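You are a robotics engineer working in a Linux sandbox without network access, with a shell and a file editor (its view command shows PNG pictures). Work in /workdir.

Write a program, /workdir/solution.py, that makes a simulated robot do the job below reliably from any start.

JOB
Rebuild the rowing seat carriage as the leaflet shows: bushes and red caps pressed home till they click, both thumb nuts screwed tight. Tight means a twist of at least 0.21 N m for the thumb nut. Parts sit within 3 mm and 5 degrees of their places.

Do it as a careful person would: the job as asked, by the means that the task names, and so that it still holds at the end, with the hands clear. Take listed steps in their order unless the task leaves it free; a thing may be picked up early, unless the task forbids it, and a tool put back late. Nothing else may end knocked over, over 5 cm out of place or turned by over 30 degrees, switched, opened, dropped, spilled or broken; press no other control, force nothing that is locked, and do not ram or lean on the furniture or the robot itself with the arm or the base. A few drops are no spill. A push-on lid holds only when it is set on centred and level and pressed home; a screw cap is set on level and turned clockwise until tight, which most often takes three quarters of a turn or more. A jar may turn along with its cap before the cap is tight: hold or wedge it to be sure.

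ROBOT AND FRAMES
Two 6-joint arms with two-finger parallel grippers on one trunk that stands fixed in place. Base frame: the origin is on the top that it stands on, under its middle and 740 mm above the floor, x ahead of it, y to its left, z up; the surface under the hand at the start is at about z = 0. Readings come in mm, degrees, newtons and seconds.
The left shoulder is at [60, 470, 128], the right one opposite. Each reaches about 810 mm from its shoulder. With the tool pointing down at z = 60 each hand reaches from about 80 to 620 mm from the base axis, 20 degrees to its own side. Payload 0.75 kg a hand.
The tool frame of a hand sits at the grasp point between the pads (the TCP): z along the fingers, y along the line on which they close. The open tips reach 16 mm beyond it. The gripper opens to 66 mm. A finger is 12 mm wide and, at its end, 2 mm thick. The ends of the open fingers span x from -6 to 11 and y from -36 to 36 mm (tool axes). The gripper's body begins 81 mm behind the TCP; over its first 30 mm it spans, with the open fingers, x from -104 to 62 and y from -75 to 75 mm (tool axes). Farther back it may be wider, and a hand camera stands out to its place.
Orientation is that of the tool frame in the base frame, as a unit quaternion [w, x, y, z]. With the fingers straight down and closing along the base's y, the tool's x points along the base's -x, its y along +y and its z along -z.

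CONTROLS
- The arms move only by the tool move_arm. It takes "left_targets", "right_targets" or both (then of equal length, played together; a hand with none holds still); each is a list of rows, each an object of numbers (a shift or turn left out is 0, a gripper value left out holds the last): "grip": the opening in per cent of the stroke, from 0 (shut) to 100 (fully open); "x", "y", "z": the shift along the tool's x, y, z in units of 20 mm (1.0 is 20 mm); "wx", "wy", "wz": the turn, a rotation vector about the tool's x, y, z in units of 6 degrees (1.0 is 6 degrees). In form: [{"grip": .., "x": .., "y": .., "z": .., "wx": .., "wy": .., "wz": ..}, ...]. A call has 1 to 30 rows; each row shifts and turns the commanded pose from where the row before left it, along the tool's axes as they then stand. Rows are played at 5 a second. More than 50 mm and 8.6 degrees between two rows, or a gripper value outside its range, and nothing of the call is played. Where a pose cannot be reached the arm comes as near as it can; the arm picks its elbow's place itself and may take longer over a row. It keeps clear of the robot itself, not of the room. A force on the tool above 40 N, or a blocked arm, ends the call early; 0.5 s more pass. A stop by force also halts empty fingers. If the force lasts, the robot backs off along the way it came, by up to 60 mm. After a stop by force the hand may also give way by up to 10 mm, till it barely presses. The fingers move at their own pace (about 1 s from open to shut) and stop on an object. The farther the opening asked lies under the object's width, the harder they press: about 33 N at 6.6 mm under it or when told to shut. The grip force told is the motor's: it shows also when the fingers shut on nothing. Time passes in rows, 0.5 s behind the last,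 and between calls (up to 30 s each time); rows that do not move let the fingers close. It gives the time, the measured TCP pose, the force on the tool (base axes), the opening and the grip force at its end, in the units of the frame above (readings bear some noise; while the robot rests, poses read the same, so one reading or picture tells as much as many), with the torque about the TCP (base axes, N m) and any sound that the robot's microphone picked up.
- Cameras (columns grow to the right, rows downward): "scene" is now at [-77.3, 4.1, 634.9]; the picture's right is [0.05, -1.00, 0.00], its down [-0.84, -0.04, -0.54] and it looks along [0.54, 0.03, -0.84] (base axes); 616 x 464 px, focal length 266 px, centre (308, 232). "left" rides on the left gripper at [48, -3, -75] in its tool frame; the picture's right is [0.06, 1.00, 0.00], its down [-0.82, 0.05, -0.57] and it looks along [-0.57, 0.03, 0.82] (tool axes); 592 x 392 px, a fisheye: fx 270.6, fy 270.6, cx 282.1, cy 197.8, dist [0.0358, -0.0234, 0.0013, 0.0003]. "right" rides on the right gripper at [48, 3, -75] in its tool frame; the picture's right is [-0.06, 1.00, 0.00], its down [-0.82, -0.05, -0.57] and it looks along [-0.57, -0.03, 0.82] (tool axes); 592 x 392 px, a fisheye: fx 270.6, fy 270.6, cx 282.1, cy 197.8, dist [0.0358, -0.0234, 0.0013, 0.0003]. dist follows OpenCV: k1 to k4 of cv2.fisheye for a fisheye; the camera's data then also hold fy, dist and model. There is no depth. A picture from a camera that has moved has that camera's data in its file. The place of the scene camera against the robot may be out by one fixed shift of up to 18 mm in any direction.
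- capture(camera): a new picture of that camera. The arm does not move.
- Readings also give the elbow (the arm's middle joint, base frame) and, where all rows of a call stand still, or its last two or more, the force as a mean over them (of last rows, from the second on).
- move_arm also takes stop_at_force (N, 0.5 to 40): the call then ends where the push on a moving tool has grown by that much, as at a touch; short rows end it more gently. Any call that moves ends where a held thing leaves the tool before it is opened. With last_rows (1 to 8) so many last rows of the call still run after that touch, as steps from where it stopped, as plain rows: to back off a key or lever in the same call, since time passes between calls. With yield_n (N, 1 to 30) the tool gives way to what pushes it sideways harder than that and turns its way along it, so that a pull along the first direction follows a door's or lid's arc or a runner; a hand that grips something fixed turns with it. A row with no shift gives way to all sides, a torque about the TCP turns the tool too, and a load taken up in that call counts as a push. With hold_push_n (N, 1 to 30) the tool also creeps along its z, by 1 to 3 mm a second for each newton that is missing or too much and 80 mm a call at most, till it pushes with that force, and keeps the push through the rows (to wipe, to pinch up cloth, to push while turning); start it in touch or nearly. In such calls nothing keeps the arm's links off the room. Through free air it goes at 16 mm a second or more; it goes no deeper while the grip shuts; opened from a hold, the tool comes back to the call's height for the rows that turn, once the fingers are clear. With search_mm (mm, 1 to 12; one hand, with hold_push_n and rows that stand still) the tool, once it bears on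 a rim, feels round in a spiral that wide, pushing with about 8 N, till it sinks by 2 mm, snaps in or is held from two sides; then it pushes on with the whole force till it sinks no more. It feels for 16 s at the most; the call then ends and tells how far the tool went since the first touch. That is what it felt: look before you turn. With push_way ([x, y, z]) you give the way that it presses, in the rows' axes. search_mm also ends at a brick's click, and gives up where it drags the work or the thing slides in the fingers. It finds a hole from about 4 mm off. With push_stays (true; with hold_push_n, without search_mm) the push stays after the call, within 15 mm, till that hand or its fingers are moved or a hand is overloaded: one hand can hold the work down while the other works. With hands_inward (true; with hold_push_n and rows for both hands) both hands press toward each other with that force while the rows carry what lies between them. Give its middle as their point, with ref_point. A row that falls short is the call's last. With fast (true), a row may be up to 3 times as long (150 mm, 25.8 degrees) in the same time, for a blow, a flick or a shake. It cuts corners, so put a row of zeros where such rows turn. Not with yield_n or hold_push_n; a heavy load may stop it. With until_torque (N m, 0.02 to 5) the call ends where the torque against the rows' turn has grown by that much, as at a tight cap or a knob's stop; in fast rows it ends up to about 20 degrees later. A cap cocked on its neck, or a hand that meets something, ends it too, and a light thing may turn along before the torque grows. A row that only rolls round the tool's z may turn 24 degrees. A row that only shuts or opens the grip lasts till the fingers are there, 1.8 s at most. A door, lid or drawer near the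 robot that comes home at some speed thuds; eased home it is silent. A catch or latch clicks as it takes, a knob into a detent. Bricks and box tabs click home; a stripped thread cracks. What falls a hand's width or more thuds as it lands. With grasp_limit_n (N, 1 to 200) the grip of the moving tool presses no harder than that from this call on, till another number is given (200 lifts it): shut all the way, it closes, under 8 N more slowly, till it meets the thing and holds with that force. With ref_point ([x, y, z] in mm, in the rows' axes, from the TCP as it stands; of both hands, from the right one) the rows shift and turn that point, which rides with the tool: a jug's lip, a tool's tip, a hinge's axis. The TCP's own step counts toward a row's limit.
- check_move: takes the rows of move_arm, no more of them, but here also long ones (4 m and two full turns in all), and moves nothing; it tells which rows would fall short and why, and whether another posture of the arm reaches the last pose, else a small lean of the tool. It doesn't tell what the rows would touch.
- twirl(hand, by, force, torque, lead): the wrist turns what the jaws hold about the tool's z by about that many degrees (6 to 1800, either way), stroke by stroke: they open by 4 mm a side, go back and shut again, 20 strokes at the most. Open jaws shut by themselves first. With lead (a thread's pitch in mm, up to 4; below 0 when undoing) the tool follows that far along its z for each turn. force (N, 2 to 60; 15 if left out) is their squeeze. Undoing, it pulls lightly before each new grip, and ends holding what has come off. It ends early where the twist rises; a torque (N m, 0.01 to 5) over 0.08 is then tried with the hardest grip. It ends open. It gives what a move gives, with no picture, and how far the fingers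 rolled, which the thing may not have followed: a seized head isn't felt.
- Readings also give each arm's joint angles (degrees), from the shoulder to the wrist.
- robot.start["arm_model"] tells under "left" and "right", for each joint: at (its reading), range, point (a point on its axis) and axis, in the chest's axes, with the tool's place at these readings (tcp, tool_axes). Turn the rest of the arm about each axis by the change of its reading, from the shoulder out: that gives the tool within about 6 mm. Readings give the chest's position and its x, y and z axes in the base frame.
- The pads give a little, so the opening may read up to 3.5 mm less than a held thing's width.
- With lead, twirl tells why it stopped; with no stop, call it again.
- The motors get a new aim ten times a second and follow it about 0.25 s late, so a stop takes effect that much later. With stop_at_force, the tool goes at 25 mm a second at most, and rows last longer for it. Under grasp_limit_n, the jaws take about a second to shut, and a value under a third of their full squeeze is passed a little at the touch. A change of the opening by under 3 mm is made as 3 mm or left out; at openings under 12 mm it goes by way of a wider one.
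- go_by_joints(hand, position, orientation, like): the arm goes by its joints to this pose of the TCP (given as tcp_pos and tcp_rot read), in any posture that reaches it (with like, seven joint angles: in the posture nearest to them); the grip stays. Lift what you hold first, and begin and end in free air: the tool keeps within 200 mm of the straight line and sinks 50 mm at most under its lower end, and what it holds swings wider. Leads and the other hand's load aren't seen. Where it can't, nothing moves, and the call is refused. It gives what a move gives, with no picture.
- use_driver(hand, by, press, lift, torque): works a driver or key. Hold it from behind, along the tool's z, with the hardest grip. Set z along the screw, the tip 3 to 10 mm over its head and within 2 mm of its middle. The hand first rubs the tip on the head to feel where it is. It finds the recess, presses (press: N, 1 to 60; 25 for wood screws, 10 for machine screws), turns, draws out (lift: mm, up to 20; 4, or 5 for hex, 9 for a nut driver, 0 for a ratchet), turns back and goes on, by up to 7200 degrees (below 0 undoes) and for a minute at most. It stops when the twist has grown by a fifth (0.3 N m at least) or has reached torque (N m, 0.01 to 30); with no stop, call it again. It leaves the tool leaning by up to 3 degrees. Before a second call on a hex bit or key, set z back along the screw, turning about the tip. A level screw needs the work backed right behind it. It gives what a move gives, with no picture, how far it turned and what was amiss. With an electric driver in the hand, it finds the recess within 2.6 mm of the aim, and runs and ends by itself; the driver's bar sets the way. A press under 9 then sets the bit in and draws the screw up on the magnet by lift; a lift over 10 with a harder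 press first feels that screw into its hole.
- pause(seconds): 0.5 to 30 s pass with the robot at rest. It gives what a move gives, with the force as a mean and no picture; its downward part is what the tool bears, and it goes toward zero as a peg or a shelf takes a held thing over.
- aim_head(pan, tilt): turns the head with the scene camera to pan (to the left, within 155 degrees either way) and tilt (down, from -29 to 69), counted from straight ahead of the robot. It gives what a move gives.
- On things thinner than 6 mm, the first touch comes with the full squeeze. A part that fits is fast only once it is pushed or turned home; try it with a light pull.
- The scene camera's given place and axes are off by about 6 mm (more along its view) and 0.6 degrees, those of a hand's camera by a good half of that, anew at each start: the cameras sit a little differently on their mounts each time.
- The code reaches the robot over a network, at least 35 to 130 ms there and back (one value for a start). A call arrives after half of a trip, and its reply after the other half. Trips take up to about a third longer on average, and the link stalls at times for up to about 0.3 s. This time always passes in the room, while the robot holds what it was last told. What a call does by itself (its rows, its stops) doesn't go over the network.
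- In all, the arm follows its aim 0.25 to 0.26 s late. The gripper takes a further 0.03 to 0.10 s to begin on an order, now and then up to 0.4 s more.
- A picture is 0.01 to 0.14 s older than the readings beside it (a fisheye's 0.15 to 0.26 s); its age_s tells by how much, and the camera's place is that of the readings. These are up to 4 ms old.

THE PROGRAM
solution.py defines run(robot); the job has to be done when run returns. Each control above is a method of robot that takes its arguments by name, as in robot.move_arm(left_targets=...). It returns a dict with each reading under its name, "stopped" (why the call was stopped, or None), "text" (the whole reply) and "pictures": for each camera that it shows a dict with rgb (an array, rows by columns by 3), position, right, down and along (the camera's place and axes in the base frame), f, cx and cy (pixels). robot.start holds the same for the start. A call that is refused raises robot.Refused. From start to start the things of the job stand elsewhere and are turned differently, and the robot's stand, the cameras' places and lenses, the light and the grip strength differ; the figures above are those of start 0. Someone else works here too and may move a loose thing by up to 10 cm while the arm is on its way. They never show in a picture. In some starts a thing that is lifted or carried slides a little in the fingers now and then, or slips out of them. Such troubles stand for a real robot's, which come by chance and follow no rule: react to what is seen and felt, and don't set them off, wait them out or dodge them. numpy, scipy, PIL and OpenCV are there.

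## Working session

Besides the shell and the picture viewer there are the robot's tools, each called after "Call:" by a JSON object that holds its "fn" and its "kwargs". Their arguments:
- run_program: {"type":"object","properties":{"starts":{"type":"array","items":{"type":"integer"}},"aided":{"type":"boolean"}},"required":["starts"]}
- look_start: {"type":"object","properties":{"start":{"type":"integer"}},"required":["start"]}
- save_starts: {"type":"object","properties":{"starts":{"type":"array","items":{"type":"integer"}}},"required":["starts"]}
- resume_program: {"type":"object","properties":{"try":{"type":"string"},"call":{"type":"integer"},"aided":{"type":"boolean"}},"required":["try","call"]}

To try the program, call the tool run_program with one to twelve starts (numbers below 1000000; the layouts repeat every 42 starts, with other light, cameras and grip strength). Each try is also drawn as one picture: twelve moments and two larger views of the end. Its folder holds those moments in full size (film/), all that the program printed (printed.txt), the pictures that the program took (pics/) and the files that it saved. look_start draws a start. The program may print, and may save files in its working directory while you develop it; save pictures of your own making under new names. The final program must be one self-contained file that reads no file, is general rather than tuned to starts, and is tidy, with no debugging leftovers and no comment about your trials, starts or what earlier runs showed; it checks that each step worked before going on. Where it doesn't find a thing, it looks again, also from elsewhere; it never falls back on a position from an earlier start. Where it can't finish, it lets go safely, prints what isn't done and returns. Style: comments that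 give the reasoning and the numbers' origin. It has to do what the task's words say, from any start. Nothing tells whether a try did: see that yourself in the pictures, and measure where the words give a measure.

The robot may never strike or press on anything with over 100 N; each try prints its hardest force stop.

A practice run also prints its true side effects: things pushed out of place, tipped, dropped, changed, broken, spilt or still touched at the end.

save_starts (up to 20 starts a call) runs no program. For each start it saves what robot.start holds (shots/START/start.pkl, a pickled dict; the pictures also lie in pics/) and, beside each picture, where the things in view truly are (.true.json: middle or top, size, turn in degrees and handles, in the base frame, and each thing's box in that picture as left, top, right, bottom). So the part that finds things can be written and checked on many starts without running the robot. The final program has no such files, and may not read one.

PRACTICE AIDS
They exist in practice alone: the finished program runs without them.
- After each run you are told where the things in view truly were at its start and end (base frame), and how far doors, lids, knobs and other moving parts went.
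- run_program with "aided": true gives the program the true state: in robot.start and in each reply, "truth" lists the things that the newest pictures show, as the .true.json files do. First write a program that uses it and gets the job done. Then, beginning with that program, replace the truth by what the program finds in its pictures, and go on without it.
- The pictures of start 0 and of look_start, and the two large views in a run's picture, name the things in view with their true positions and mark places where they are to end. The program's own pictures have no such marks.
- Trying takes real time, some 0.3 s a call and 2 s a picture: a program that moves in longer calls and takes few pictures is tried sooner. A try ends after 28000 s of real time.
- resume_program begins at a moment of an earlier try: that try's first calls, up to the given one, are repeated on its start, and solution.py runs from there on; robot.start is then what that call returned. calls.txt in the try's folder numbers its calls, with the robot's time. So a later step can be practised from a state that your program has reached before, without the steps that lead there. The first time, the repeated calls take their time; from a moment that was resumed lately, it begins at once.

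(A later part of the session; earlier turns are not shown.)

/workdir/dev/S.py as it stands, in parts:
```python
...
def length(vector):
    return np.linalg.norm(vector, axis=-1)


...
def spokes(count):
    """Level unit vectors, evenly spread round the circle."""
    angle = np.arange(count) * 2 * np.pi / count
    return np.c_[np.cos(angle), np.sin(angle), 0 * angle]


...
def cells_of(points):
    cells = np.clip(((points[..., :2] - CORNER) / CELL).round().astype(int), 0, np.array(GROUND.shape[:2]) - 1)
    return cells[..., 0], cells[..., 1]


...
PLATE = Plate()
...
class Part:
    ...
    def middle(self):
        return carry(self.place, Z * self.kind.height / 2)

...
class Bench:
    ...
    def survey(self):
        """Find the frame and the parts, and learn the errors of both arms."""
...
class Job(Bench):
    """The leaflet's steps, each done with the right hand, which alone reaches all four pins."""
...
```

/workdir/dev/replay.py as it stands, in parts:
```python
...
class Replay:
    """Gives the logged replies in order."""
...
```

View /workdir/tmp/a.png

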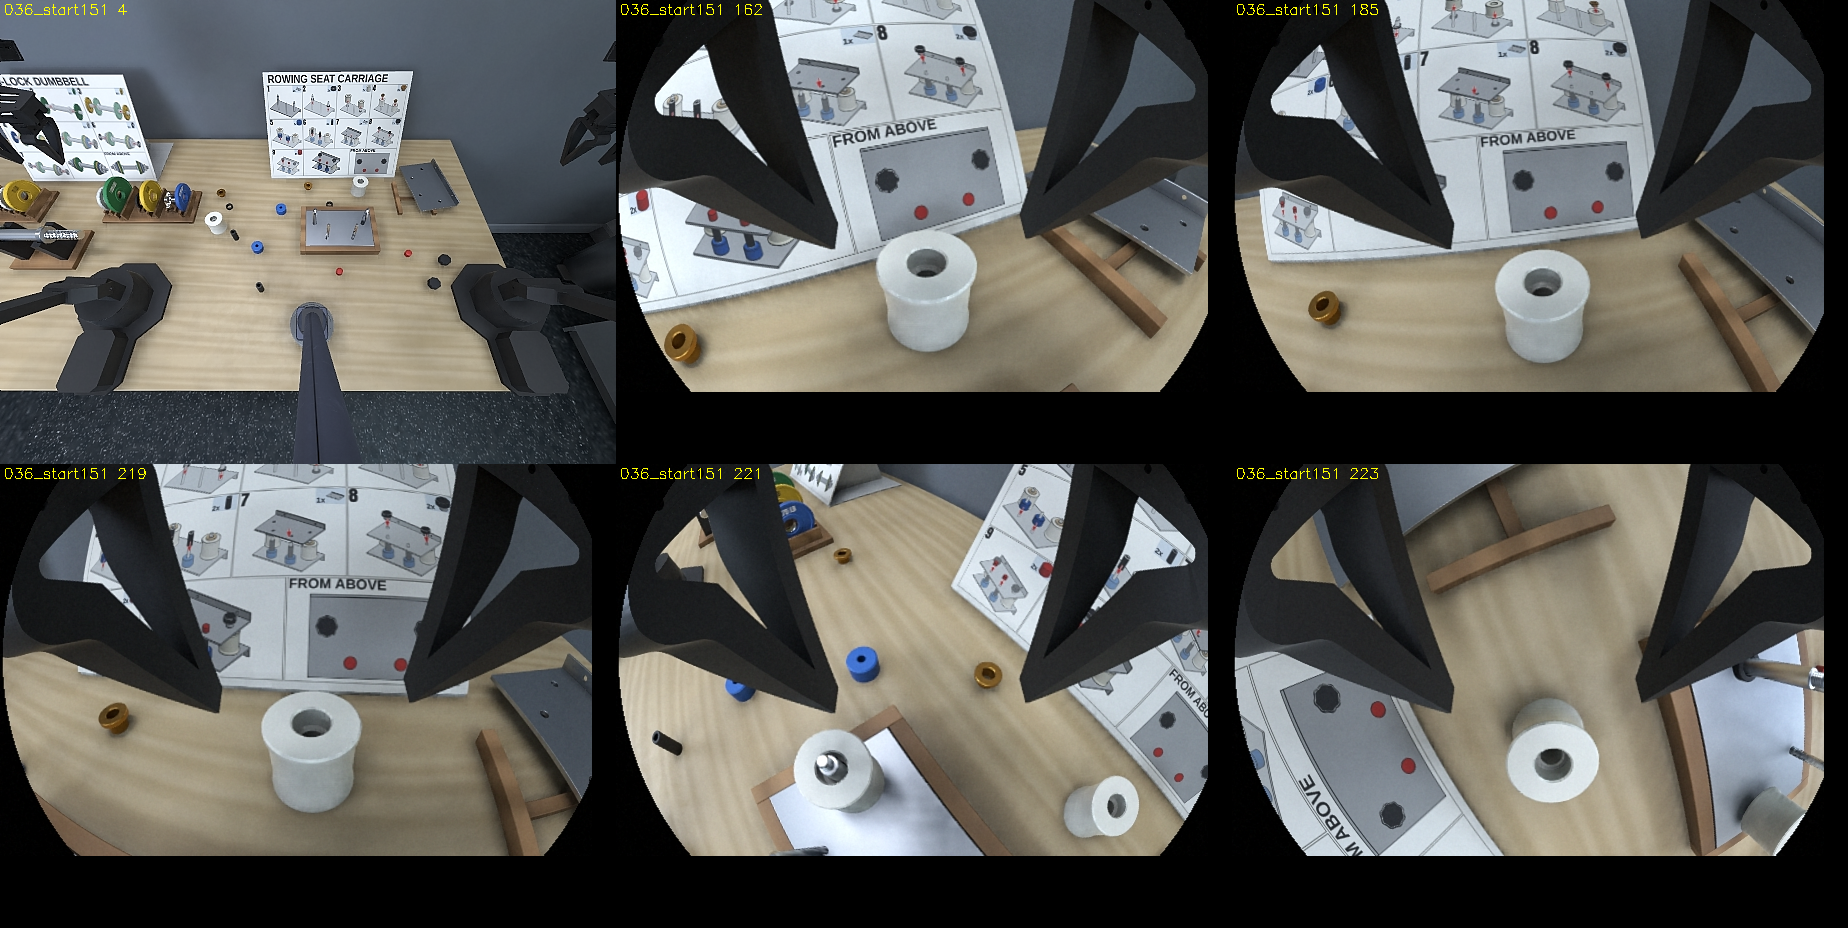

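```bash
cd /workdir && cat build.py; cat dev/log.py; ls dev | tr '\n' ' '
```

```text
import glob,sys
body=''.join(open(f).read() for f in sorted(glob.glob('/workdir/src/*.py')))
clean=''.join(l for l in body.splitlines(True) if '#DEV' not in l)
open('/workdir/dev/S.py','w').write(body+'\ndef say(*a,**k): print(*a)\ndef keep(*a,**k): pass\ndef checkpoint(*a): pass\ndef logged(r): return r\n')
if len(sys.argv)>1:
    open('/workdir/solution.py','w').write(clean if sys.argv[1]=='final' else body+'\n\n'+open('/workdir/dev/devhead.py').read()+(open(sys.argv[1]).read() if sys.argv[1]!='dev' else ''))
import pickle,time
class Log:
    """Records every call and reply of a practice run."""
    def __init__(s,robot):
        s.r=robot; s.start=robot.start; s.Refused=robot.Refused; s.f=open('log.pkl','wb'); pickle.dump(('start',{},robot.start),s.f)
        s.n=0; s.t=0; s.pics=0; s.truth=None
    def __getattr__(s,n):
        f=getattr(s.r,n)
        def g(**k):
            try: r=f(**k)
            except s.Refused as e:
                s.n+=1; pickle.dump((n,k,{'refused':str(e)}),s.f); raise
            s.n+=1; s.t=r.get('time_s',s.t); s.pics+=n=='capture'; s.truth=r.get('truth')
            pickle.dump((n,k,r),s.f); s.f.flush(); return r
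        return g
def read(path):
    out=[];f=open(path,'rb')
    while True:
        try: out.append(pickle.load(f))
        except (EOFError,pickle.UnpicklingError): return out
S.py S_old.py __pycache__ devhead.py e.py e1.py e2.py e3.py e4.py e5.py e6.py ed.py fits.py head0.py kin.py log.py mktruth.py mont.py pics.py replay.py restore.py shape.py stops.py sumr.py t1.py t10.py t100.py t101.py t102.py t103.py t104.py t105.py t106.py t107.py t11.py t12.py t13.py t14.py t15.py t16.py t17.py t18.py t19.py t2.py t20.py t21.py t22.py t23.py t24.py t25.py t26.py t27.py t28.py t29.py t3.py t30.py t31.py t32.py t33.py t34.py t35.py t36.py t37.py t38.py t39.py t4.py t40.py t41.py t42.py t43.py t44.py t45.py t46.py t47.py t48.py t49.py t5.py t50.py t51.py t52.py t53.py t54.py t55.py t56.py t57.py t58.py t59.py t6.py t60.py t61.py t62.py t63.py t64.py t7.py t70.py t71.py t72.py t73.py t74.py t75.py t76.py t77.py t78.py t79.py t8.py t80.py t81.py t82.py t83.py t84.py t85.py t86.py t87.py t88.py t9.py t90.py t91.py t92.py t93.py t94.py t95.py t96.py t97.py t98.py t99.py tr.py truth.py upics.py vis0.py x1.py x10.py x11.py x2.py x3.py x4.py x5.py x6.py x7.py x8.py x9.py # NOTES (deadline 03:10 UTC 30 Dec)
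```

```bash
cd /workdir && cat dev/devhead.py dev/restore.py dev/replay.py; cat dev/t99.py; ls runs | awk -F_ '{print $1}' | uniq -c | tail -16 | tr '\n' ';'; df -h . | tail -1
```

```text
import sys,pickle,traceback; sys.path.insert(0,'/workdir/dev')
from log import Log
np.set_printoptions(precision=1,suppress=True,linewidth=220)
_notes=open('notes.txt','w'); _log=[None]
def say(*a):
    L=_log[0]
    print(f"[{L.n} p{L.pics} t{L.t:.0f}]",*[f"{x:.2f}" if isinstance(x,(float,np.floating)) else x for x in a],file=_notes,flush=True)
def logged(robot):
    _log[0]=Log(robot); return _log[0]
_kept=open('kept.pkl','wb')
def keep(tag,view,**k):
    pickle.dump(dict(tag=tag,n=view.n,pose=view.pose,usable=np.packbits(view.usable>0),**k),_kept); _kept.flush()
_init=View.__init__
def _new(s,p): _init(s,p); s.n=_log[0].n
View.__init__=_new
def _plain(job):
    def parts(ps): return [(p.kind.name,p.place,p.score,p.close) for p in ps]
    r=job.room
    return dict(mean=job.belief.mean,cov=job.belief.cov,fitted=parts(r.fitted),loose=parts(r.loose),upset=[k.name for k in r.upset],heights=r.heights.astype(np.float16),top=r.top,
      hands=[dict({k:getattr(h,k) for k in('angles','command','sure','way','lag','lag_cov','bias')},reading={k:v for k,v in h.reading.items() if k not in('pictures','truth')}) for h in job.hands])
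_cp=open('states.pkl','wb')
def checkpoint(job,done):
    pickle.dump((done,_log[0].n,_plain(job)),_cp); _cp.flush()
_run=run
def run(robot):
    try: _run(robot)
    except Exception: say(traceback.format_exc()); print('CRASH')
from replay import *
import pickle,S
S.say=lambda *a:None; S.keep=lambda *a,**k:None
def states(run):
    f=open(f'/workdir/runs/{run}/states.pkl','rb'); out={}
    while True:
        try: d,n,s=pickle.load(f); out[d]=(n,s)
        except EOFError: return out
def restore(run,step):
    n,s=states(run)[step]; R=Replay(run); R.n=n; job=Job(R); b=job.belief; r=job.room
    b.mean,b.cov=s['mean'].copy(),s['cov'].copy(); K={k.name:k for k in KINDS+[PLATE]}
    r.fitted=[Part(K[k],p,sc,c) for k,p,sc,c in s['fitted']]
    # the first scene picture gives the table's edges
    i=next(i for i,x in enumerate(R.L) if x[0]=='capture' and x[1]['camera']=='scene')
    v=View(R.L[i][2]['pictures']['scene']); fitted=r.fitted; r.fitted=[]; job.study(v); r.fitted=fitted
    r.loose=[Part(K[k],p,sc,c) for k,p,sc,c in s['loose']]; r.upset={K[k] for k in s['upset']}
    r.heights=s['heights'].astype(float); r.carve(v,0)
    for h,d in zip(job.hands,s['hands']):
        for k,x in d.items(): setattr(h,k,x)
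    return job,R
import sys; sys.path.insert(0,'/workdir/dev')
from S import *; from log import read
np.set_printoptions(precision=2,suppress=True,linewidth=200)
def jac(ch,q):
    return np.array([step_to(ch.pose(q+d),ch.pose(q)) for d in .01*np.eye(6)]).T/.01
def torques(ch,q,r,h):
    J=jac(ch,q); return (J[:3].T@np.array(r[h+'_force'])/1000+np.radians(J[3:]).T@np.array(r[h+'_torque']))*57.296
def commands(L,h):
    """yield (index, name, args, reply, list of commanded poses)"""
    cmd=None
    for i,(n,k,r) in enumerate(L):
        path=[]
        if n=='go_by_joints' and k['hand']==h:
            w,x,y,z=k['orientation']; cmd=pose(k['position'],Rotation.from_quat([x,y,z,w]).as_matrix()); path=[cmd]
        elif n=='move_arm' and h+'_targets' in k and cmd is not None:
            for row in k[h+'_targets']:
                cmd=cmd@pose([20*row.get(a,0) for a in 'xyz'],turn([6*row.get(a,0) for a in('wx','wy','wz')])); path.append(cmd)
        if path: yield i,n,k,r,path
def crop(v,pix,size=360,gam=1,pts=(),pad=8):
    lo,hi=pix.min(0),pix.max(0); c=np.round((lo+hi)/2); s=int((hi-lo).max()/2+pad)
    im=cv2.getRectSubPix(v.rgb,(2*s+1,2*s+1),tuple(map(float,c)))
    im=cv2.resize((255*(im[:,:,::-1]/255.)**gam).astype(np.uint8),(size,size),interpolation=cv2.INTER_CUBIC); k=size/(2*s+1)
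    for u in pts: cv2.circle(im,tuple((((u-c+s+.5)*k-.5)*16).astype(int)),14,(0,255,0),-1,cv2.LINE_AA,4)
    return im[::-1,::-1].copy() if v.dist is not None else im
def hand_view(L,i,arms):
    """view of capture i with the given arms' beliefs"""
    h=L[i][1]['camera']; a=arms[h]; r=[x[2] for x in L[:i] if h+'_tcp_pos' in x[2]][-1]; a.note(r)
    class R:
        def capture(s,camera): return L[i][2]
    a.robot=R(); return a.picture()
def new_arms(L):
    class R: start=L[0][2]
    b=Belief(); arms={h:Arm(R,h,b) for h in('left','right')}
    for h,a in arms.items(): a.find_fingers(R.start['pictures'][h])
    return arms
class End(BaseException): pass
class Replay:
    """Gives the logged replies in order."""
    class Refused(Exception): pass
    def __init__(s,run,stop=10**9):
        import glob
        s.L=read(glob.glob(f'/workdir/runs/{run}/log.pkl')[0]); s.start=s.L[0][2]; s.n=0; s.stop=stop
    def __getattr__(s,n):
        def g(**k):
            s.n+=1
            if s.n>=len(s.L) or s.n>s.stop or s.L[s.n][0]!=n: s.n-=1; s.asked=n,k; raise End()
            if 'refused' in s.L[s.n][2]: raise s.Refused(s.L[s.n][2]['refused'])
            return s.L[s.n][2]
        return g
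def heightmap(room,marks=()):
    im=cv2.applyColorMap(np.clip(room.heights*255/300,0,255).astype(np.uint8),cv2.COLORMAP_TURBO); im=cv2.resize(im,None,fx=3,fy=3,interpolation=0)
    px=lambda p:tuple((((np.array(p[:2])-CORNER)/CELL+.5)*3)[::-1].astype(int).tolist())
    for pl,sh in room.things(): cv2.polylines(im,[cv2.convexHull(np.array([px(p) for p in carry(pl,sh.hull)]))],True,(255,255,255),1)
    for p in marks: cv2.circle(im,px(p),2,(0,255,0),-1)
    return im[::-1,::-1].copy()
from replay import *
import sys
run=sys.argv[1]; names=sys.argv[2].split(','); lo,hi=int(sys.argv[3]),int(sys.argv[4])
L=read(f'/workdir/runs/{run}/log.pkl'); last=None
for i in range(lo,min(hi+1,len(L))):
    n,k,r=L[i]
    ts=sorted({(t['name'][:7],tuple(t['centre']),t['tilt'],t['yaw'] if 'frame' in t['name'] else 0) for t in r.get('truth',[]) or [] if any(m in t['name'] for m in names) and t['centre'][2]>30})
    if ts!=last or len(sys.argv)>5: print(i,n,r.get('time_s'),r.get('right_tcp_pos'),r.get('right_force'),r.get('right_width'),ts,[l for l in r['text'].splitlines() if 'heard' in l])
    last=ts
      1 021;      1 022;     12 023;     12 024;     12 025;     12 026;     12 027;     11 028;     12 029;      2 030;      8 031;     12 032;     12 033;     12 034;     12 035;     12 036;/dev/vda        252G   24G   58G  30% /
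```

```bash
cd /workdir && python3 build.py && cd dev && cat > t108.py <<'E'
from restore import *
import glob,os,sys
from multiprocessing import Pool
def one(run):
    try:
        R=Replay(run); job=Job(R); job.survey()
    except BaseException as e: return run,None
    truth=[t for t in R.L[0][2].get('truth',[])]
    for i in range(R.n+1):
        if R.L[i][0]=='capture' and R.L[i][1]['camera']=='scene': truth=R.L[i][2]['truth']
    room=job.room; out=[]
    for p in room.loose:
        if p.kind is PLATE: continue
        d=min([length(np.array(t['centre'][:2])-p.middle[:2]) for t in truth if p.kind.name in t['name']]+[999])
        c=bool(room.clutter[cells_of(p.middle)])
        ring=[room.clutter[cells_of(p.middle+(p.kind.radius+k)*spokes(16))].mean() for k in (4,12,20)]
        out.append((p.kind.name,p.middle[:2].round().tolist(),round(float(p.score),2),c,np.round(ring,2).tolist(),round(float(d))))
    return run,out
if __name__=='__main__':
    runs=[os.path.basename(os.path.dirname(f)) for f in sorted(glob.glob('/workdir/runs/0[23]*/log.pkl')) if int(os.path.basename(os.path.dirname(f))[:3]) in (24,25,27,29,32,33,36)]
    with Pool(2) as P: res=P.map(one,runs,1)
    pickle.dump(res,open('/workdir/tmp/t108.pkl','wb'))
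    print(len(res),sum(o is None for r,o in res))
E
time python3 t108.py; python3 - <<'E'
import pickle
res=pickle.load(open('/workdir/tmp/t108.pkl','rb'))
for r,o in res:
    for x in o or []:
        if x[3] and (x[5]<25 or x[2]>0.38): print(r,*x)
E
```

```text
84 0
024_start25 seat roller [430.0, -156.0] 0.35 True [0.75, 0.25, 0.25] 8
025_start48 seat roller [471.0, 94.0] 0.33 True [0.81, 0.25, 0.25] 5
025_start49 seat roller [451.0, -3.0] 0.31 True [0.94, 0.31, 0.31] 4
027_start48 seat roller [471.0, 94.0] 0.33 True [0.94, 0.38, 0.25] 5
027_start56 seat roller [475.0, 105.0] 0.34 True [0.69, 0.25, 0.25] 4
029_start48 seat roller [472.0, 93.0] 0.33 True [1.0, 0.31, 0.25] 4
029_start56 seat roller [475.0, 106.0] 0.35 True [0.69, 0.25, 0.25] 5
029_start65 seat roller [364.0, 94.0] 0.37 True [0.62, 0.31, 0.19] 16
029_start67 seat roller [428.0, -152.0] 0.37 True [1.0, 0.38, 0.25] 7
029_start68 seat roller [355.0, 90.0] 0.36 True [0.62, 0.38, 0.25] 3
029_start90 seat roller [471.0, 94.0] 0.36 True [0.88, 0.25, 0.25] 6
032_start113 seat roller [472.0, 14.0] 0.36 True [0.94, 0.31, 0.25] 2
032_start119 seat roller [468.0, -51.0] 0.37 True [0.81, 0.25, 0.25] 3
033_start91 seat roller [453.0, -2.0] 0.3 True [0.88, 0.31, 0.25] 6
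033_start92 seat roller [475.0, -104.0] 0.35 True [0.75, 0.38, 0.25] 7
033_start93 seat roller [474.0, -2.0] 0.22 True [0.69, 0.31, 0.25] 4
036_start151 seat roller [427.0, -160.0] 0.34 True [0.75, 0.38, 0.19] 7
036_start175 seat roller [457.0, -6.0] 0.26 True [0.44, 0.31, 0.25] 9
036_start176 seat roller [474.0, -102.0] 0.36 True [0.62, 0.25, 0.19] 5
real	2m40.631s
user	5m1.175s
sys	0m8.786s
```

```bash
cd /workdir && python3 - <<'E'
import pickle,collections,numpy as np
res=pickle.load(open('/workdir/tmp/t108.pkl','rb'))
F=[(r,*x) for r,o in res for x in o if x[3] and x[5]>=25]
print(len(F),collections.Counter(f[1] for f in F))
for k in (1,2):
  for th in (.45,.55,.7):
    G=[f for f in F if f[5][k]<th]; print(k,th,len(G),collections.Counter(f[1] for f in G), sorted([f[3] for f in G])[-8:])
for f in F:
    if f[5][2]<.55: print(*f)
print('false outside clutter')
G=[(r,*x) for r,o in res for x in o if not x[3] and x[5]>=25]
print(len(G),collections.Counter(f[1] for f in G), sorted([f[3] for f in G])[-20:])
print('true rollers outside', np.percentile([x[2] for r,o in res for x in o if not x[3] and x[5]<25 and x[0]=='seat roller'],[0,5,25,50,75]))
E
```

```text
468 Counter({'seat roller': 220, 'bronze bush': 88, 'guide roller': 84, 'spacer sleeve': 67, 'spacer ring': 5, 'thumb nut': 4})
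1 0.45 6 Counter({'bronze bush': 3, 'seat roller': 2, 'spacer sleeve': 1}) [0.2, 0.21, 0.23, 0.23, 0.24, 0.28]
1 0.55 20 Counter({'seat roller': 13, 'bronze bush': 5, 'spacer sleeve': 2}) [0.24, 0.24, 0.24, 0.26, 0.27, 0.27, 0.27, 0.28]
1 0.7 224 Counter({'seat roller': 111, 'bronze bush': 75, 'spacer sleeve': 28, 'guide roller': 6, 'thumb nut': 3, 'spacer ring': 1}) [0.33, 0.33, 0.33, 0.33, 0.33, 0.34, 0.34, 0.35]
2 0.45 15 Counter({'seat roller': 9, 'bronze bush': 5, 'spacer sleeve': 1}) [0.23, 0.24, 0.24, 0.24, 0.25, 0.26, 0.27, 0.28]
2 0.55 84 Counter({'seat roller': 61, 'bronze bush': 20, 'spacer sleeve': 3}) [0.27, 0.27, 0.27, 0.27, 0.28, 0.28, 0.29, 0.29]
2 0.7 340 Counter({'seat roller': 193, 'bronze bush': 76, 'spacer sleeve': 54, 'guide roller': 14, 'thumb nut': 3}) [0.34, 0.34, 0.34, 0.34, 0.34, 0.34, 0.35, 0.36]
024_start25 bronze bush [402.0, 369.0] 0.26 True [0.69, 0.5, 0.5] 78
024_start25 seat roller [503.0, 118.0] 0.22 True [0.88, 0.56, 0.5] 273
024_start27 bronze bush [450.0, 362.0] 0.25 True [0.75, 0.69, 0.5] 438
024_start27 seat roller [554.0, 110.0] 0.24 True [0.62, 0.5, 0.44] 221
024_start32 seat roller [558.0, 109.0] 0.24 True [1.0, 0.56, 0.5] 428
024_start33 seat roller [449.0, 111.0] 0.23 True [0.69, 0.44, 0.31] 94
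024_start34 seat roller [460.0, 111.0] 0.2 True [0.94, 0.56, 0.5] 133
024_start35 seat roller [551.0, 108.0] 0.24 True [1.0, 0.69, 0.5] 181
024_start37 seat roller [543.0, 129.0] 0.24 True [1.0, 0.62, 0.5] 229
024_start37 bronze bush [435.0, 364.0] 0.19 True [0.81, 0.62, 0.5] 262
024_start38 seat roller [510.0, 103.0] 0.25 True [1.0, 0.62, 0.5] 277
024_start40 seat roller [558.0, 127.0] 0.21 True [0.94, 0.62, 0.5] 202
024_start41 seat roller [546.0, 87.0] 0.22 True [0.94, 0.62, 0.5] 413
025_start27 bronze bush [450.0, 362.0] 0.26 True [0.75, 0.62, 0.5] 439
025_start27 seat roller [555.0, 112.0] 0.23 True [0.62, 0.5, 0.44] 221
025_start27 bronze bush [381.0, 362.0] 0.2 True [0.69, 0.62, 0.44] 449
025_start33 seat roller [448.0, 110.0] 0.24 True [0.56, 0.44, 0.31] 93
025_start33 seat roller [451.0, -265.0] 0.22 True [1.0, 0.75, 0.5] 325
025_start38 seat roller [510.0, 105.0] 0.23 True [1.0, 0.62, 0.5] 276
025_start41 seat roller [544.0, 88.0] 0.23 True [1.0, 0.75, 0.5] 411
025_start42 seat roller [550.0, 108.0] 0.27 True [0.94, 0.62, 0.5] 97
025_start43 seat roller [504.0, 11.0] 0.24 True [0.75, 0.5, 0.5] 407
025_start43 seat roller [507.0, -366.0] 0.24 True [0.69, 0.5, 0.5] 471
025_start45 seat roller [564.0, 34.0] 0.27 True [0.94, 0.75, 0.5] 189
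025_start47 seat roller [553.0, 117.0] 0.23 True [1.0, 0.69, 0.5] 148
025_start47 bronze bush [442.0, 373.0] 0.23 True [0.56, 0.5, 0.38] 77
025_start49 bronze bush [442.0, 368.0] 0.26 True [0.81, 0.56, 0.5] 190
027_start45 seat roller [565.0, 35.0] 0.28 True [0.94, 0.62, 0.5] 189
027_start53 seat roller [506.0, 138.0] 0.22 True [0.69, 0.5, 0.5] 130
027_start57 seat roller [551.0, 62.0] 0.26 True [0.81, 0.56, 0.5] 256
027_start60 seat roller [558.0, 106.0] 0.27 True [0.94, 0.69, 0.5] 276
027_start60 bronze bush [374.0, 364.0] 0.21 True [0.69, 0.62, 0.5] 245
027_start62 seat roller [558.0, 111.0] 0.26 True [0.88, 0.56, 0.44] 79
027_start62 seat roller [559.0, -270.0] 0.21 True [1.0, 0.56, 0.5] 448
027_start63 seat roller [538.0, 114.0] 0.26 True [0.69, 0.56, 0.5] 150
027_start64 seat roller [553.0, 112.0] 0.25 True [1.0, 0.62, 0.5] 402
029_start45 seat roller [564.0, 34.0] 0.27 True [0.94, 0.75, 0.5] 189
029_start54 seat roller [560.0, 105.0] 0.24 True [0.69, 0.69, 0.5] 108
029_start62 seat roller [555.0, 110.0] 0.27 True [0.81, 0.5, 0.5] 78
029_start62 seat roller [558.0, -272.0] 0.22 True [0.94, 0.56, 0.5] 450
029_start65 bronze bush [362.0, 370.0] 0.2 True [0.56, 0.44, 0.38] 250
029_start66 spacer sleeve [434.0, 365.0] 0.28 True [0.56, 0.44, 0.44] 229
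029_start66 spacer sleeve [416.0, 366.0] 0.27 True [0.5, 0.5, 0.5] 221
029_start66 seat roller [558.0, 110.0] 0.24 True [0.69, 0.56, 0.5] 308
029_start67 seat roller [500.0, 118.0] 0.22 True [1.0, 0.69, 0.5] 270
029_start68 seat roller [457.0, 218.0] 0.2 True [1.0, 0.62, 0.5] 96
029_start69 seat roller [549.0, 111.0] 0.25 True [0.75, 0.56, 0.5] 215
029_start70 bronze bush [449.0, 373.0] 0.23 True [0.69, 0.56, 0.5] 534
032_start114 seat roller [552.0, 112.0] 0.23 True [1.0, 0.62, 0.5] 148
032_start115 seat roller [566.0, 87.0] 0.25 True [0.94, 0.56, 0.5] 270
032_start116 spacer sleeve [429.0, 364.0] 0.29 True [0.81, 0.62, 0.5] 260
032_start118 bronze bush [355.0, 369.0] 0.26 True [0.81, 0.56, 0.5] 166
032_start118 seat roller [457.0, 112.0] 0.22 True [0.94, 0.56, 0.5] 131
032_start119 seat roller [554.0, 110.0] 0.23 True [0.94, 0.62, 0.5] 184
032_start119 bronze bush [448.0, 366.0] 0.22 True [0.81, 0.69, 0.5] 327
032_start120 seat roller [498.0, 46.0] 0.25 True [0.88, 0.56, 0.5] 162
032_start123 bronze bush [450.0, 366.0] 0.26 True [0.62, 0.56, 0.5] 210
032_start123 seat roller [557.0, 110.0] 0.26 True [1.0, 0.62, 0.5] 305
032_start85 seat roller [498.0, 11.0] 0.26 True [0.81, 0.56, 0.5] 403
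032_start85 seat roller [503.0, -364.0] 0.23 True [0.81, 0.62, 0.5] 467
032_start86 seat roller [507.0, 110.0] 0.22 True [0.75, 0.5, 0.5] 158
033_start100 seat roller [469.0, 95.0] 0.23 True [0.62, 0.5, 0.5] 457
033_start101 seat roller [552.0, 115.0] 0.25 True [1.0, 0.75, 0.5] 255
033_start103 bronze bush [454.0, 366.0] 0.29 True [0.69, 0.69, 0.5] 202
033_start103 seat roller [558.0, 108.0] 0.23 True [0.88, 0.56, 0.5] 171
033_start88 seat roller [548.0, 101.0] 0.22 True [1.0, 0.56, 0.5] 164
033_start89 seat roller [554.0, 112.0] 0.23 True [0.81, 0.56, 0.5] 150
033_start92 seat roller [558.0, 110.0] 0.24 True [0.94, 0.62, 0.5] 224
033_start93 bronze bush [447.0, 366.0] 0.24 True [0.69, 0.62, 0.5] 117
033_start93 seat roller [548.0, 123.0] 0.23 True [1.0, 0.75, 0.5] 147
033_start93 bronze bush [371.0, 365.0] 0.21 True [0.69, 0.69, 0.5] 147
033_start94 seat roller [531.0, 50.0] 0.27 True [0.81, 0.5, 0.38] 112
033_start97 bronze bush [450.0, 370.0] 0.24 True [0.69, 0.62, 0.5] 152
033_start99 seat roller [553.0, 63.0] 0.26 True [1.0, 0.75, 0.5] 258
036_start175 seat roller [527.0, 59.0] 0.23 True [0.94, 0.56, 0.44] 103
036_start176 seat roller [558.0, 114.0] 0.25 True [1.0, 0.62, 0.5] 226
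036_start181 seat roller [544.0, 112.0] 0.26 True [1.0, 0.81, 0.5] 180
036_start183 seat roller [553.0, 61.0] 0.25 True [0.94, 0.56, 0.44] 257
036_start185 seat roller [555.0, 116.0] 0.24 True [1.0, 0.62, 0.5] 258
036_start187 bronze bush [461.0, 368.0] 0.21 True [0.56, 0.44, 0.38] 209
036_start191 seat roller [450.0, 134.0] 0.22 True [0.81, 0.5, 0.44] 111
036_start194 bronze bush [447.0, 370.0] 0.24 True [0.81, 0.56, 0.44] 408
036_start195 bronze bush [438.0, 364.0] 0.23 True [0.44, 0.44, 0.5] 442
036_start196 seat roller [552.0, 109.0] 0.23 True [0.94, 0.62, 0.5] 190
false outside clutter
343 Counter({'thumb nut': 114, 'spacer ring': 98, 'seat roller': 78, 'spacer sleeve': 31, 'bronze bush': 22}) [0.59, 0.61, 0.61, 0.62, 0.62, 0.62, 0.62, 0.63, 0.63, 0.64, 0.64, 0.66, 0.66, 0.69, 0.7, 0.71, 0.71, 0.72, 0.72, 0.81]
true rollers outside [0.61 0.68 0.77 0.82 0.87]
```

```bash
cd /workdir && awk '/STEP 11 /,/STEP 13 /' runs/036_start195/notes.txt | grep -v "settle\|reach\|loose\|  sees\|tighten" | cut -c1-200 | head -120
```

```text
[442 p104 t746] STEP 11 thumb nut
[442 p104 t746] candidate thumb nut 0.03 right [ 204.  -290.5   12.5] [0. 0. 1.] 0.99 51.26 0
[444 p105 t750] candidate thumb nut -7.98 right [ 200.8 -289.8   12.5] [0. 0. 1.] 0.78 37.02 0
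[446 p106 t752]    near 0.98 [ 0.6  0.4 -1.   0.  -0.  18.5]
[450 p106 t758]    grip 28.50 32.50 [-0.4, 0.6, 1.5]
[452 p107 t760]    load thumb nut 1.00 [-0.7 -0.1 28.2] [  1.3   0.  -57.3] 28.50
[454 p108 t765]    load thumb nut 0.88 [-0.6 -0.  28.2] [  1.1   0.  -57.3] 28.50
[454 p108 t765]    frame right 1.00 35 [ 0.3 -0.2  1.3 -0.1  0.2 -0.2]
[456 p108 t769]    set on 103.18 [-2.9, -6.1, 7.9] None [ 13.5  68.9 103.2]
[457 p108 t777]    thread 103.18 200.06 None [ 16.1  70.  101.3]
[458 p109 t777]    load thumb nut 0.75 [-1.4 -0.  29.1] [  0.6  -0.  -57.3] 28.50
[458 p109 t777]    on axle 0.81 [ 1.8 -0.2 98.3]
[463 p109 t786]    stroke 480.98 True False 28.50 9.00
[468 p109 t796]    stroke 794.74 True False 28.50 7.00
[473 p109 t806]    stroke 1109.16 True False 28.50 6.00
[478 p109 t816]    stroke 1423.08 True False 28.30 8.00
[484 p109 t831]    stroke 1737.42 True False 28.30 7.00
[510 p109 t855]    stroke 1791.94 False True 28.30 42.00
[513 p110 t858]    check 0.89 [ 1.1  2.6  1.1 -0.   0.  -1.1]
[513 p110 t858]    check 0.91 [ 1.2  2.5  1.4 -0.   0.  -1.2]
[513 p110 t858] STEP 12 thumb nut
[513 p110 t858] candidate thumb nut -7.77 right [ 193.5 -362.2   12.5] [0. 0. 1.] 0.75 23.91 0
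[516 p111 t864]    near 0.98 [-2.1 -0.2 -1.9  0.  -0.  -6.5]
[519 p111 t868]    grip 28.50 33.60 [1.0, -0.7, 4.5]
[521 p112 t870]    load thumb nut 1.00 [-0.5  0.  29.1] [  1.1  -0.1 -57.3] 28.50
[523 p113 t873]    load thumb nut 0.88 [-0.3 -0.  28.8] [  0.9  -0.1 -57.3] 28.50
[523 p113 t873]    frame right 0.90 69 [-0.1 -1.9 -0.6  0.   0.1 -0.1]
[528 p113 t879]    set on 101.68 [-1.0, -2.9, 8.6] None [ 13.9 -69.4 101.7]
[529 p113 t885]    thread 101.68 191.49 None [ 15.8 -71.1 101.5]
[530 p114 t885]    load thumb nut 0.91 [-0.3 -0.  28.9] [  0.5  -0.1 -57.3] 28.50
[530 p114 t885]    on axle 0.94 [  3.8   0.9 100.2]
[538 p115 t896]    check 0.21 [  0.6  -0.4   2.1   0.   -0.  -21.9]
[538 p115 t896]    check 0.20 [ -0.5   0.4   5.7  -0.   -0.  -15.9]
[540 p116 t901]    check 0.30 [ 0.1 -0.8  0.7  0.   0.  12.2]
[540 p116 t901]    check 0.25 [-0.4 -0.3  5.5  0.  -0.  -9.6]
[542 p117 t904]    check 0.12 [ 0.3 -0.  -1.6  0.   0.   8.4]
[542 p117 t904]    check 0.11 [-1.1 -0.1  4.  -0.  -0.   3.9]
[542 p117 t904]    check 0.25 [  2.    0.9   0.8   6.6  -4.1 -19.1]
[542 p117 t904]    check 0.27 [-0.5 -0.  -0.  -0.3  1.  -2. ]
[542 p117 t904]    check 0.11 [-0.3  0.5 -1.2  2.5  0.4  4.8]
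[542 p117 t904] TROUBLE the thumb nut is not on its pin 
[546 p119 t914] candidate thumb nut -17.20 right [296.8 -91.2 110. ] [1.  0.3 0. ] 0.69 195.00 -40
[548 p120 t920]    other 0.50 -0.61 [-1.  -0.3  0. ]
[548 p120 t920]    other 0.50 0.84 [ 0.6  0.8 -0. ]
[548 p120 t920]    near 0.84 [ 3.2 -2.8 -1.3 -4.3 -1.8 35.9]
[550 p121 t927]    other 0.45 0.55 [ 0.6  0.8 -0. ]
[550 p121 t927]    near 0.45 [ 0.4 -1.  -1.1  1.6  1.1  0.4]
[554 p121 t936]    grip 28.30 32.60 [2.4, 3.4, 0.7]
[556 p122 t937]    load thumb nut 0.52 [18.9  0.5 16.5] [-55.9  -2.6 -12.5] 28.30
[556 p122 t937] hand over 4.65 (array([140., -80.,   0.]), 90)
[558 p123 t940]    load thumb nut 0.66 [18.8  0.6 16.8] [-56.3  -1.9 -10.4] 28.30
[561 p123 t946] candidate thumb nut 4.52 right [138.2 -81.5  14.1] [0.  0.9 0.4] 1.00 88.07 -40
[564 p124 t949] candidate thumb nut -1.97 right [140.  -70.5  15.6] [0. 1. 0.] 0.99 90.00 -40
[566 p125 t951]    near 0.93 [ -0.1 -10.5   0.2   0.9  -8.1  -0.6]
[570 p125 t958]    grip 28.30 33.40 [0.6, 3.8, -0.1]
[572 p126 t960]    load thumb nut 0.90 [13.6  0.1 23.1] [-42.4  -0.5 -38.6] 28.30
[572 p126 t960] hand over 0.73 (array([140., -80.,   0.]), 30)
[574 p127 t965]    load thumb nut 0.98 [13.5  0.1 23.4] [-42.4  -0.7 -38.5] 28.30
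[577 p127 t970] candidate thumb nut 0.25 right [139.1 -79.7  12.5] [0. 0. 1.] 1.00 48.55 0
[580 p128 t975] candidate thumb nut 7.37 right [138.5 -75.2  12.5] [ 0.  0. -1.] 0.91 78.75 -40
[582 p129 t979]    other -0.78 0.88 [ 0. -0.  1.]
[582 p129 t979]    near 0.88 [   0.5   -2.6  -25.3 -176.1  -37.2    0. ]
[585 p129 t985]    grip 28.50 32.70 [0.3, 1.1, 3.5]
[587 p130 t986]    load thumb nut 1.00 [ 0.4  0.  28.8] [  0.6  -0.1 -57.3] 28.50
[589 p131 t991]    load thumb nut 0.94 [ 0.6  0.  28.5] [  0.2  -0.1 -57.3] 28.50
[589 p131 t991]    frame right 1.00 64 [ 1.4 -1.4  1.2 -0.   0.1  0.1]
[593 p131 t997]    set on 102.25 [-1.0, -2.7, 8.6] None [ 14.2 -69.5 102.3]
[594 p131 t1003]    thread 102.25 199.95 None [ 18.8 -73.5 102.1]
[595 p132 t1003]    load thumb nut 0.94 [ 0.7  0.  28.5] [ -0.1  -0.1 -57.3] 28.50
[595 p132 t1003]    on axle 0.92 [  5.8  -0.8 100.9]
[597 p132 t1008] TROUBLE the thumb nut has not taken its thread 
[598 p132 t1010] hand over 0.57 (array([ 180., -100.,    0.]), 150)
[600 p133 t1012]    load thumb nut 1.00 [ 0.7  0.  28.6] [ -0.4  -0.1 -57.3] 28.50
[606 p134 t1022]    frame right 0.93 58 [-2.1  1.2 -0.2  0.1  0.2  0.4]
[608 p135 t1025]    frame right 0.85 107 [-0.7  1.2  0.7  0.2  0.1 -0.2]
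[610 p136 t1030]    frame right 0.99 69 [ 0.7 -0.6  0.3 -0.4  0.1  0.2]
[610 p136 t1030] candidate thumb nut 0.27 right [ 179.8 -100.    12.5] [0. 0. 1.] 1.00 132.07 0
[612 p137 t1032] candidate thumb nut 7.75 right [175.2 -96.8  14.1] [ 0.9 -0.2  0.4] 0.99 165.00 -24
[614 p138 t1035]    other -0.13 0.15 [-0.6  0.4  0.7]
[614 p138 t1035]    other 0.15 0.48 [-0. -0.  1.]
[614 p138 t1035]    near 0.48 [ 16.1  -4.8  -8.7   0.5 -66.7  27.3]
[617 p138 t1043]    grip 28.50 32.70 [0.2, -1.0, 1.5]
[619 p139 t1044]    load thumb nut 1.00 [-1.6 -0.1 30.1] [  0.8  -0.  -57.3] 28.50
[621 p140 t1047]    load thumb nut 0.97 [-1.4 -0.1 29.9] [  0.5  -0.  -57.3] 28.50
[621 p140 t1047]    frame right 0.98 60 [ 0.6 -1.2 -0.1 -0.2  0.  -0.5]
[624 p140 t1052]    set on 101.56 [-1.3, -2.5, 10.1] None [ 13.2 -69.9 101.6]
[625 p140 t1058]    thread 101.56 199.57 None [ 17.5 -73.2 101.8]
[626 p141 t1058]    load thumb nut 0.82 [-1.3 -0.  30. ] [  0.4  -0.  -57.3] 28.50
[626 p141 t1058]    on axle 0.76 [  0.3   0.3 104.4]
[635 p142 t1070]    check 0.00 [-0.  0. -0.  0.  0.  0.]
[635 p142 t1070]    check 0.09 [-0.5  0.   6.1 -0.  -0.  -2.7]
[637 p143 t1074]    check 0.27 [ 0.2  0.4 -1.5 -0.   0.  -3.1]
[637 p143 t1074]    check 0.25 [-0.2  0.1  7.3  0.   0.   9.5]
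[639 p144 t1077]    check 0.20 [ 0.1  0.2  1.2 -0.  -0.  -2.7]
[639 p144 t1077]    check 0.18 [-0.1 -0.2  7.3 -0.  -0.   0. ]
[639 p144 t1077]    check 0.12 [-3.1  1.1 10.5  5.2 -2.6 12.5]
[639 p144 t1077]    check 0.28 [-0.1  1.7  6.6  6.7  1.3 16.1]
[639 p144 t1077]    check 0.18 [ -0.5   0.1   2.2   0.8   3.5 -12.6]
[639 p144 t1077] TROUBLE the thumb nut is not on its pin 
[643 p146 t1087] candidate thumb nut 24.69 right [ 351.2 -133.8  108.6] [0.2 0.9 0.4] 0.64 75.00 -24
[645 p147 t1090]    other -0.74 -1.48 [-0.2 -0.9  0.4]
[645 p147 t1090]    other -0.74 0.94 [0.9 0.1 0.4]
[645 p147 t1090]    near 0.94 [ -8.5  31.6  -0.3  23.7  16.8 -56. ]
[647 p148 t1096]    near 0.94 [-0.7 -0.2  0.1  3.3  0.1  0.9]
[650 p148 t1101]    grip 28.30 33.30 [2.9, 2.3, 0.9]
[652 p149 t1103]    load thumb nut 0.87 [14.8 -0.1 21.3] [-44.3   0.6 -36.3] 28.30
[652 p149 t1103] hand over 0.74 (array([ 140., -100.,    0.]), 30)
[654 p150 t1107]    load thumb nut 0.89 [15.2 -0.  20.9] [-45.3   0.  -35.1] 28.30
[657 p150 t1112] candidate thumb nut 0.27 right [137.8 -99.5  12.5] [0. 0. 1.] 1.00 63.15 0
[660 p151 t1118] candidate thumb nut -2.54 right [136.8 -93.5  14.1] [-0.  -0.9  0.4] 1.00 90.00 24
[662 p152 t1121]    other 0.58 0.11 [-0.   1.   0.2]
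[662 p152 t1121]    other 0.58 0.88 [-0.  0.  1.]
[662 p152 t1121]    near 0.88 [ -0.1 -17.3 -10.2 -44.  -62.   95.5]
[666 p152 t1130]    grip 28.50 33.40 [-0.4, 0.4, 4.3]
[668 p153 t1131]    load thumb nut 0.94 [ 0.5 -0.1 28.3] [  0.4   0.  -57.3] 28.50
[670 p154 t1134]    load thumb nut 0.91 [ 0.5  0.1 28.5] [  0.2   0.1 -57.3] 28.50
[670 p154 t1134]    frame right 0.98 64 [-0.3  0.7 -0.6 -0.1  0.   0.1]
[674 p154 t1141]    set on 100.64 [-2.7, -3.3, 7.5] None [ 13.  -71.1 100.6]
[675 p154 t1147]    thread 100.64 147.19 None [ 12.8 -74.3 100.1]
[676 p155 t1147]    load thumb nut 0.91 [ 1.3 -0.1 28.1] [ -0.2   0.  -57.3] 28.50
```

```bash
cd /workdir && grep -n -B7 -A3 "TROUBLE" runs/036_start191/notes.txt | grep -v "settle" | cut -c1-200 | head -70
```

```text
144-[186 p47 t328]    near 0.80 [ 0.5 -0.1 -1.  -0.   0.  -0. ]
147-[189 p47 t332]    reach [-0.4  0.4 -0.3] [-0.  -0.5  0. ] [-0.7, -0.4, 1.3] 
148-[190 p47 t333]    grip 26.60 32.50 [-0.2, 0.5, 3.8]
149-[192 p48 t334]    load bronze bush 0.95 [ 3.6  0.  23.6] [  0.8  -0.1 -57.3] 26.60
150-[192 p48 t334] hand over 0.70 (array([360., -20.,   0.]), 60)
151:[193 p48 t338] TROUBLE stopped in row 9 (left hand): the held thing left the tool; the commanded pose is now the measured one 
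152-[196 p49 t342] loose side plate [ 348. -420.] 0 1.00; push cap [ 113. -222.] 0 0.99; push cap [ 102. -309.] 0 0.99; spacer sleeve [347. 286.] 0 0.96; thumb nut [ 92. -32.] 0 0.95; guide roller [23
153-[198 p50 t348]    sees bronze bush [306.5  96.   11.1] 67 0.57; bronze bush [341.  374.2  11.1] 67 0.28; bronze bush [285.5 369.5  11.1] 67 0.28;
154-[198 p50 t348] candidate bronze bush 36.11 left [306.5  96.   11.1] [0.  0.9 0.4] 0.57 90.00 -40
--
157-[203 p52 t359]    other 0.88 0.34 [-0.2 -0.9  0.3]
158-[203 p52 t359]    near 0.88 [-1.5  0.8  1.  -0.4  0.6 -5.7]
160-[205 p52 t363]    reach [ 0.  -0.2  0.8] [ 1.6 -0.2  0.1] [-1.1, 1.3, 0.9] 
161-[206 p52 t364]    grip 26.60 32.90 [-1.1, 0.8, 0.7]
162-[208 p53 t365]    load bronze bush 0.79 [ 9.5  0.1 23.8] [-26.4  -0.1 -50.9] 26.60
163-[208 p53 t365] hand over 0.22 (array([ -40., -160.,    0.]), 300)
164:[208 p53 t365] TROUBLE no free way for the arm 
165:[209 p53 t368] TROUBLE stopped in row 4 (left hand): the held thing left the tool; the commanded pose is now the measured one 
166-[212 p54 t373] loose side plate [ 348. -420.] 0 1.00; push cap [ 102. -309.] 0 0.99; push cap [ 113. -222.] 0 0.99; spacer sleeve [347. 286.] 0 0.96; thumb nut [ 92. -32.] 0 0.96; guide roller [23
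167-[214 p55 t377]    sees bronze bush [312.  129.5   8. ] 180 0.96; bronze bush [ 344.  -300.    11.1] 67 0.39; bronze bush [289.5 372.   11.1] 67 0.26;
168-[214 p55 t377] candidate bronze bush 15.75 right [312.  129.5   8. ] [ 0.  0. -1.] 0.96 -67.80 -40
```

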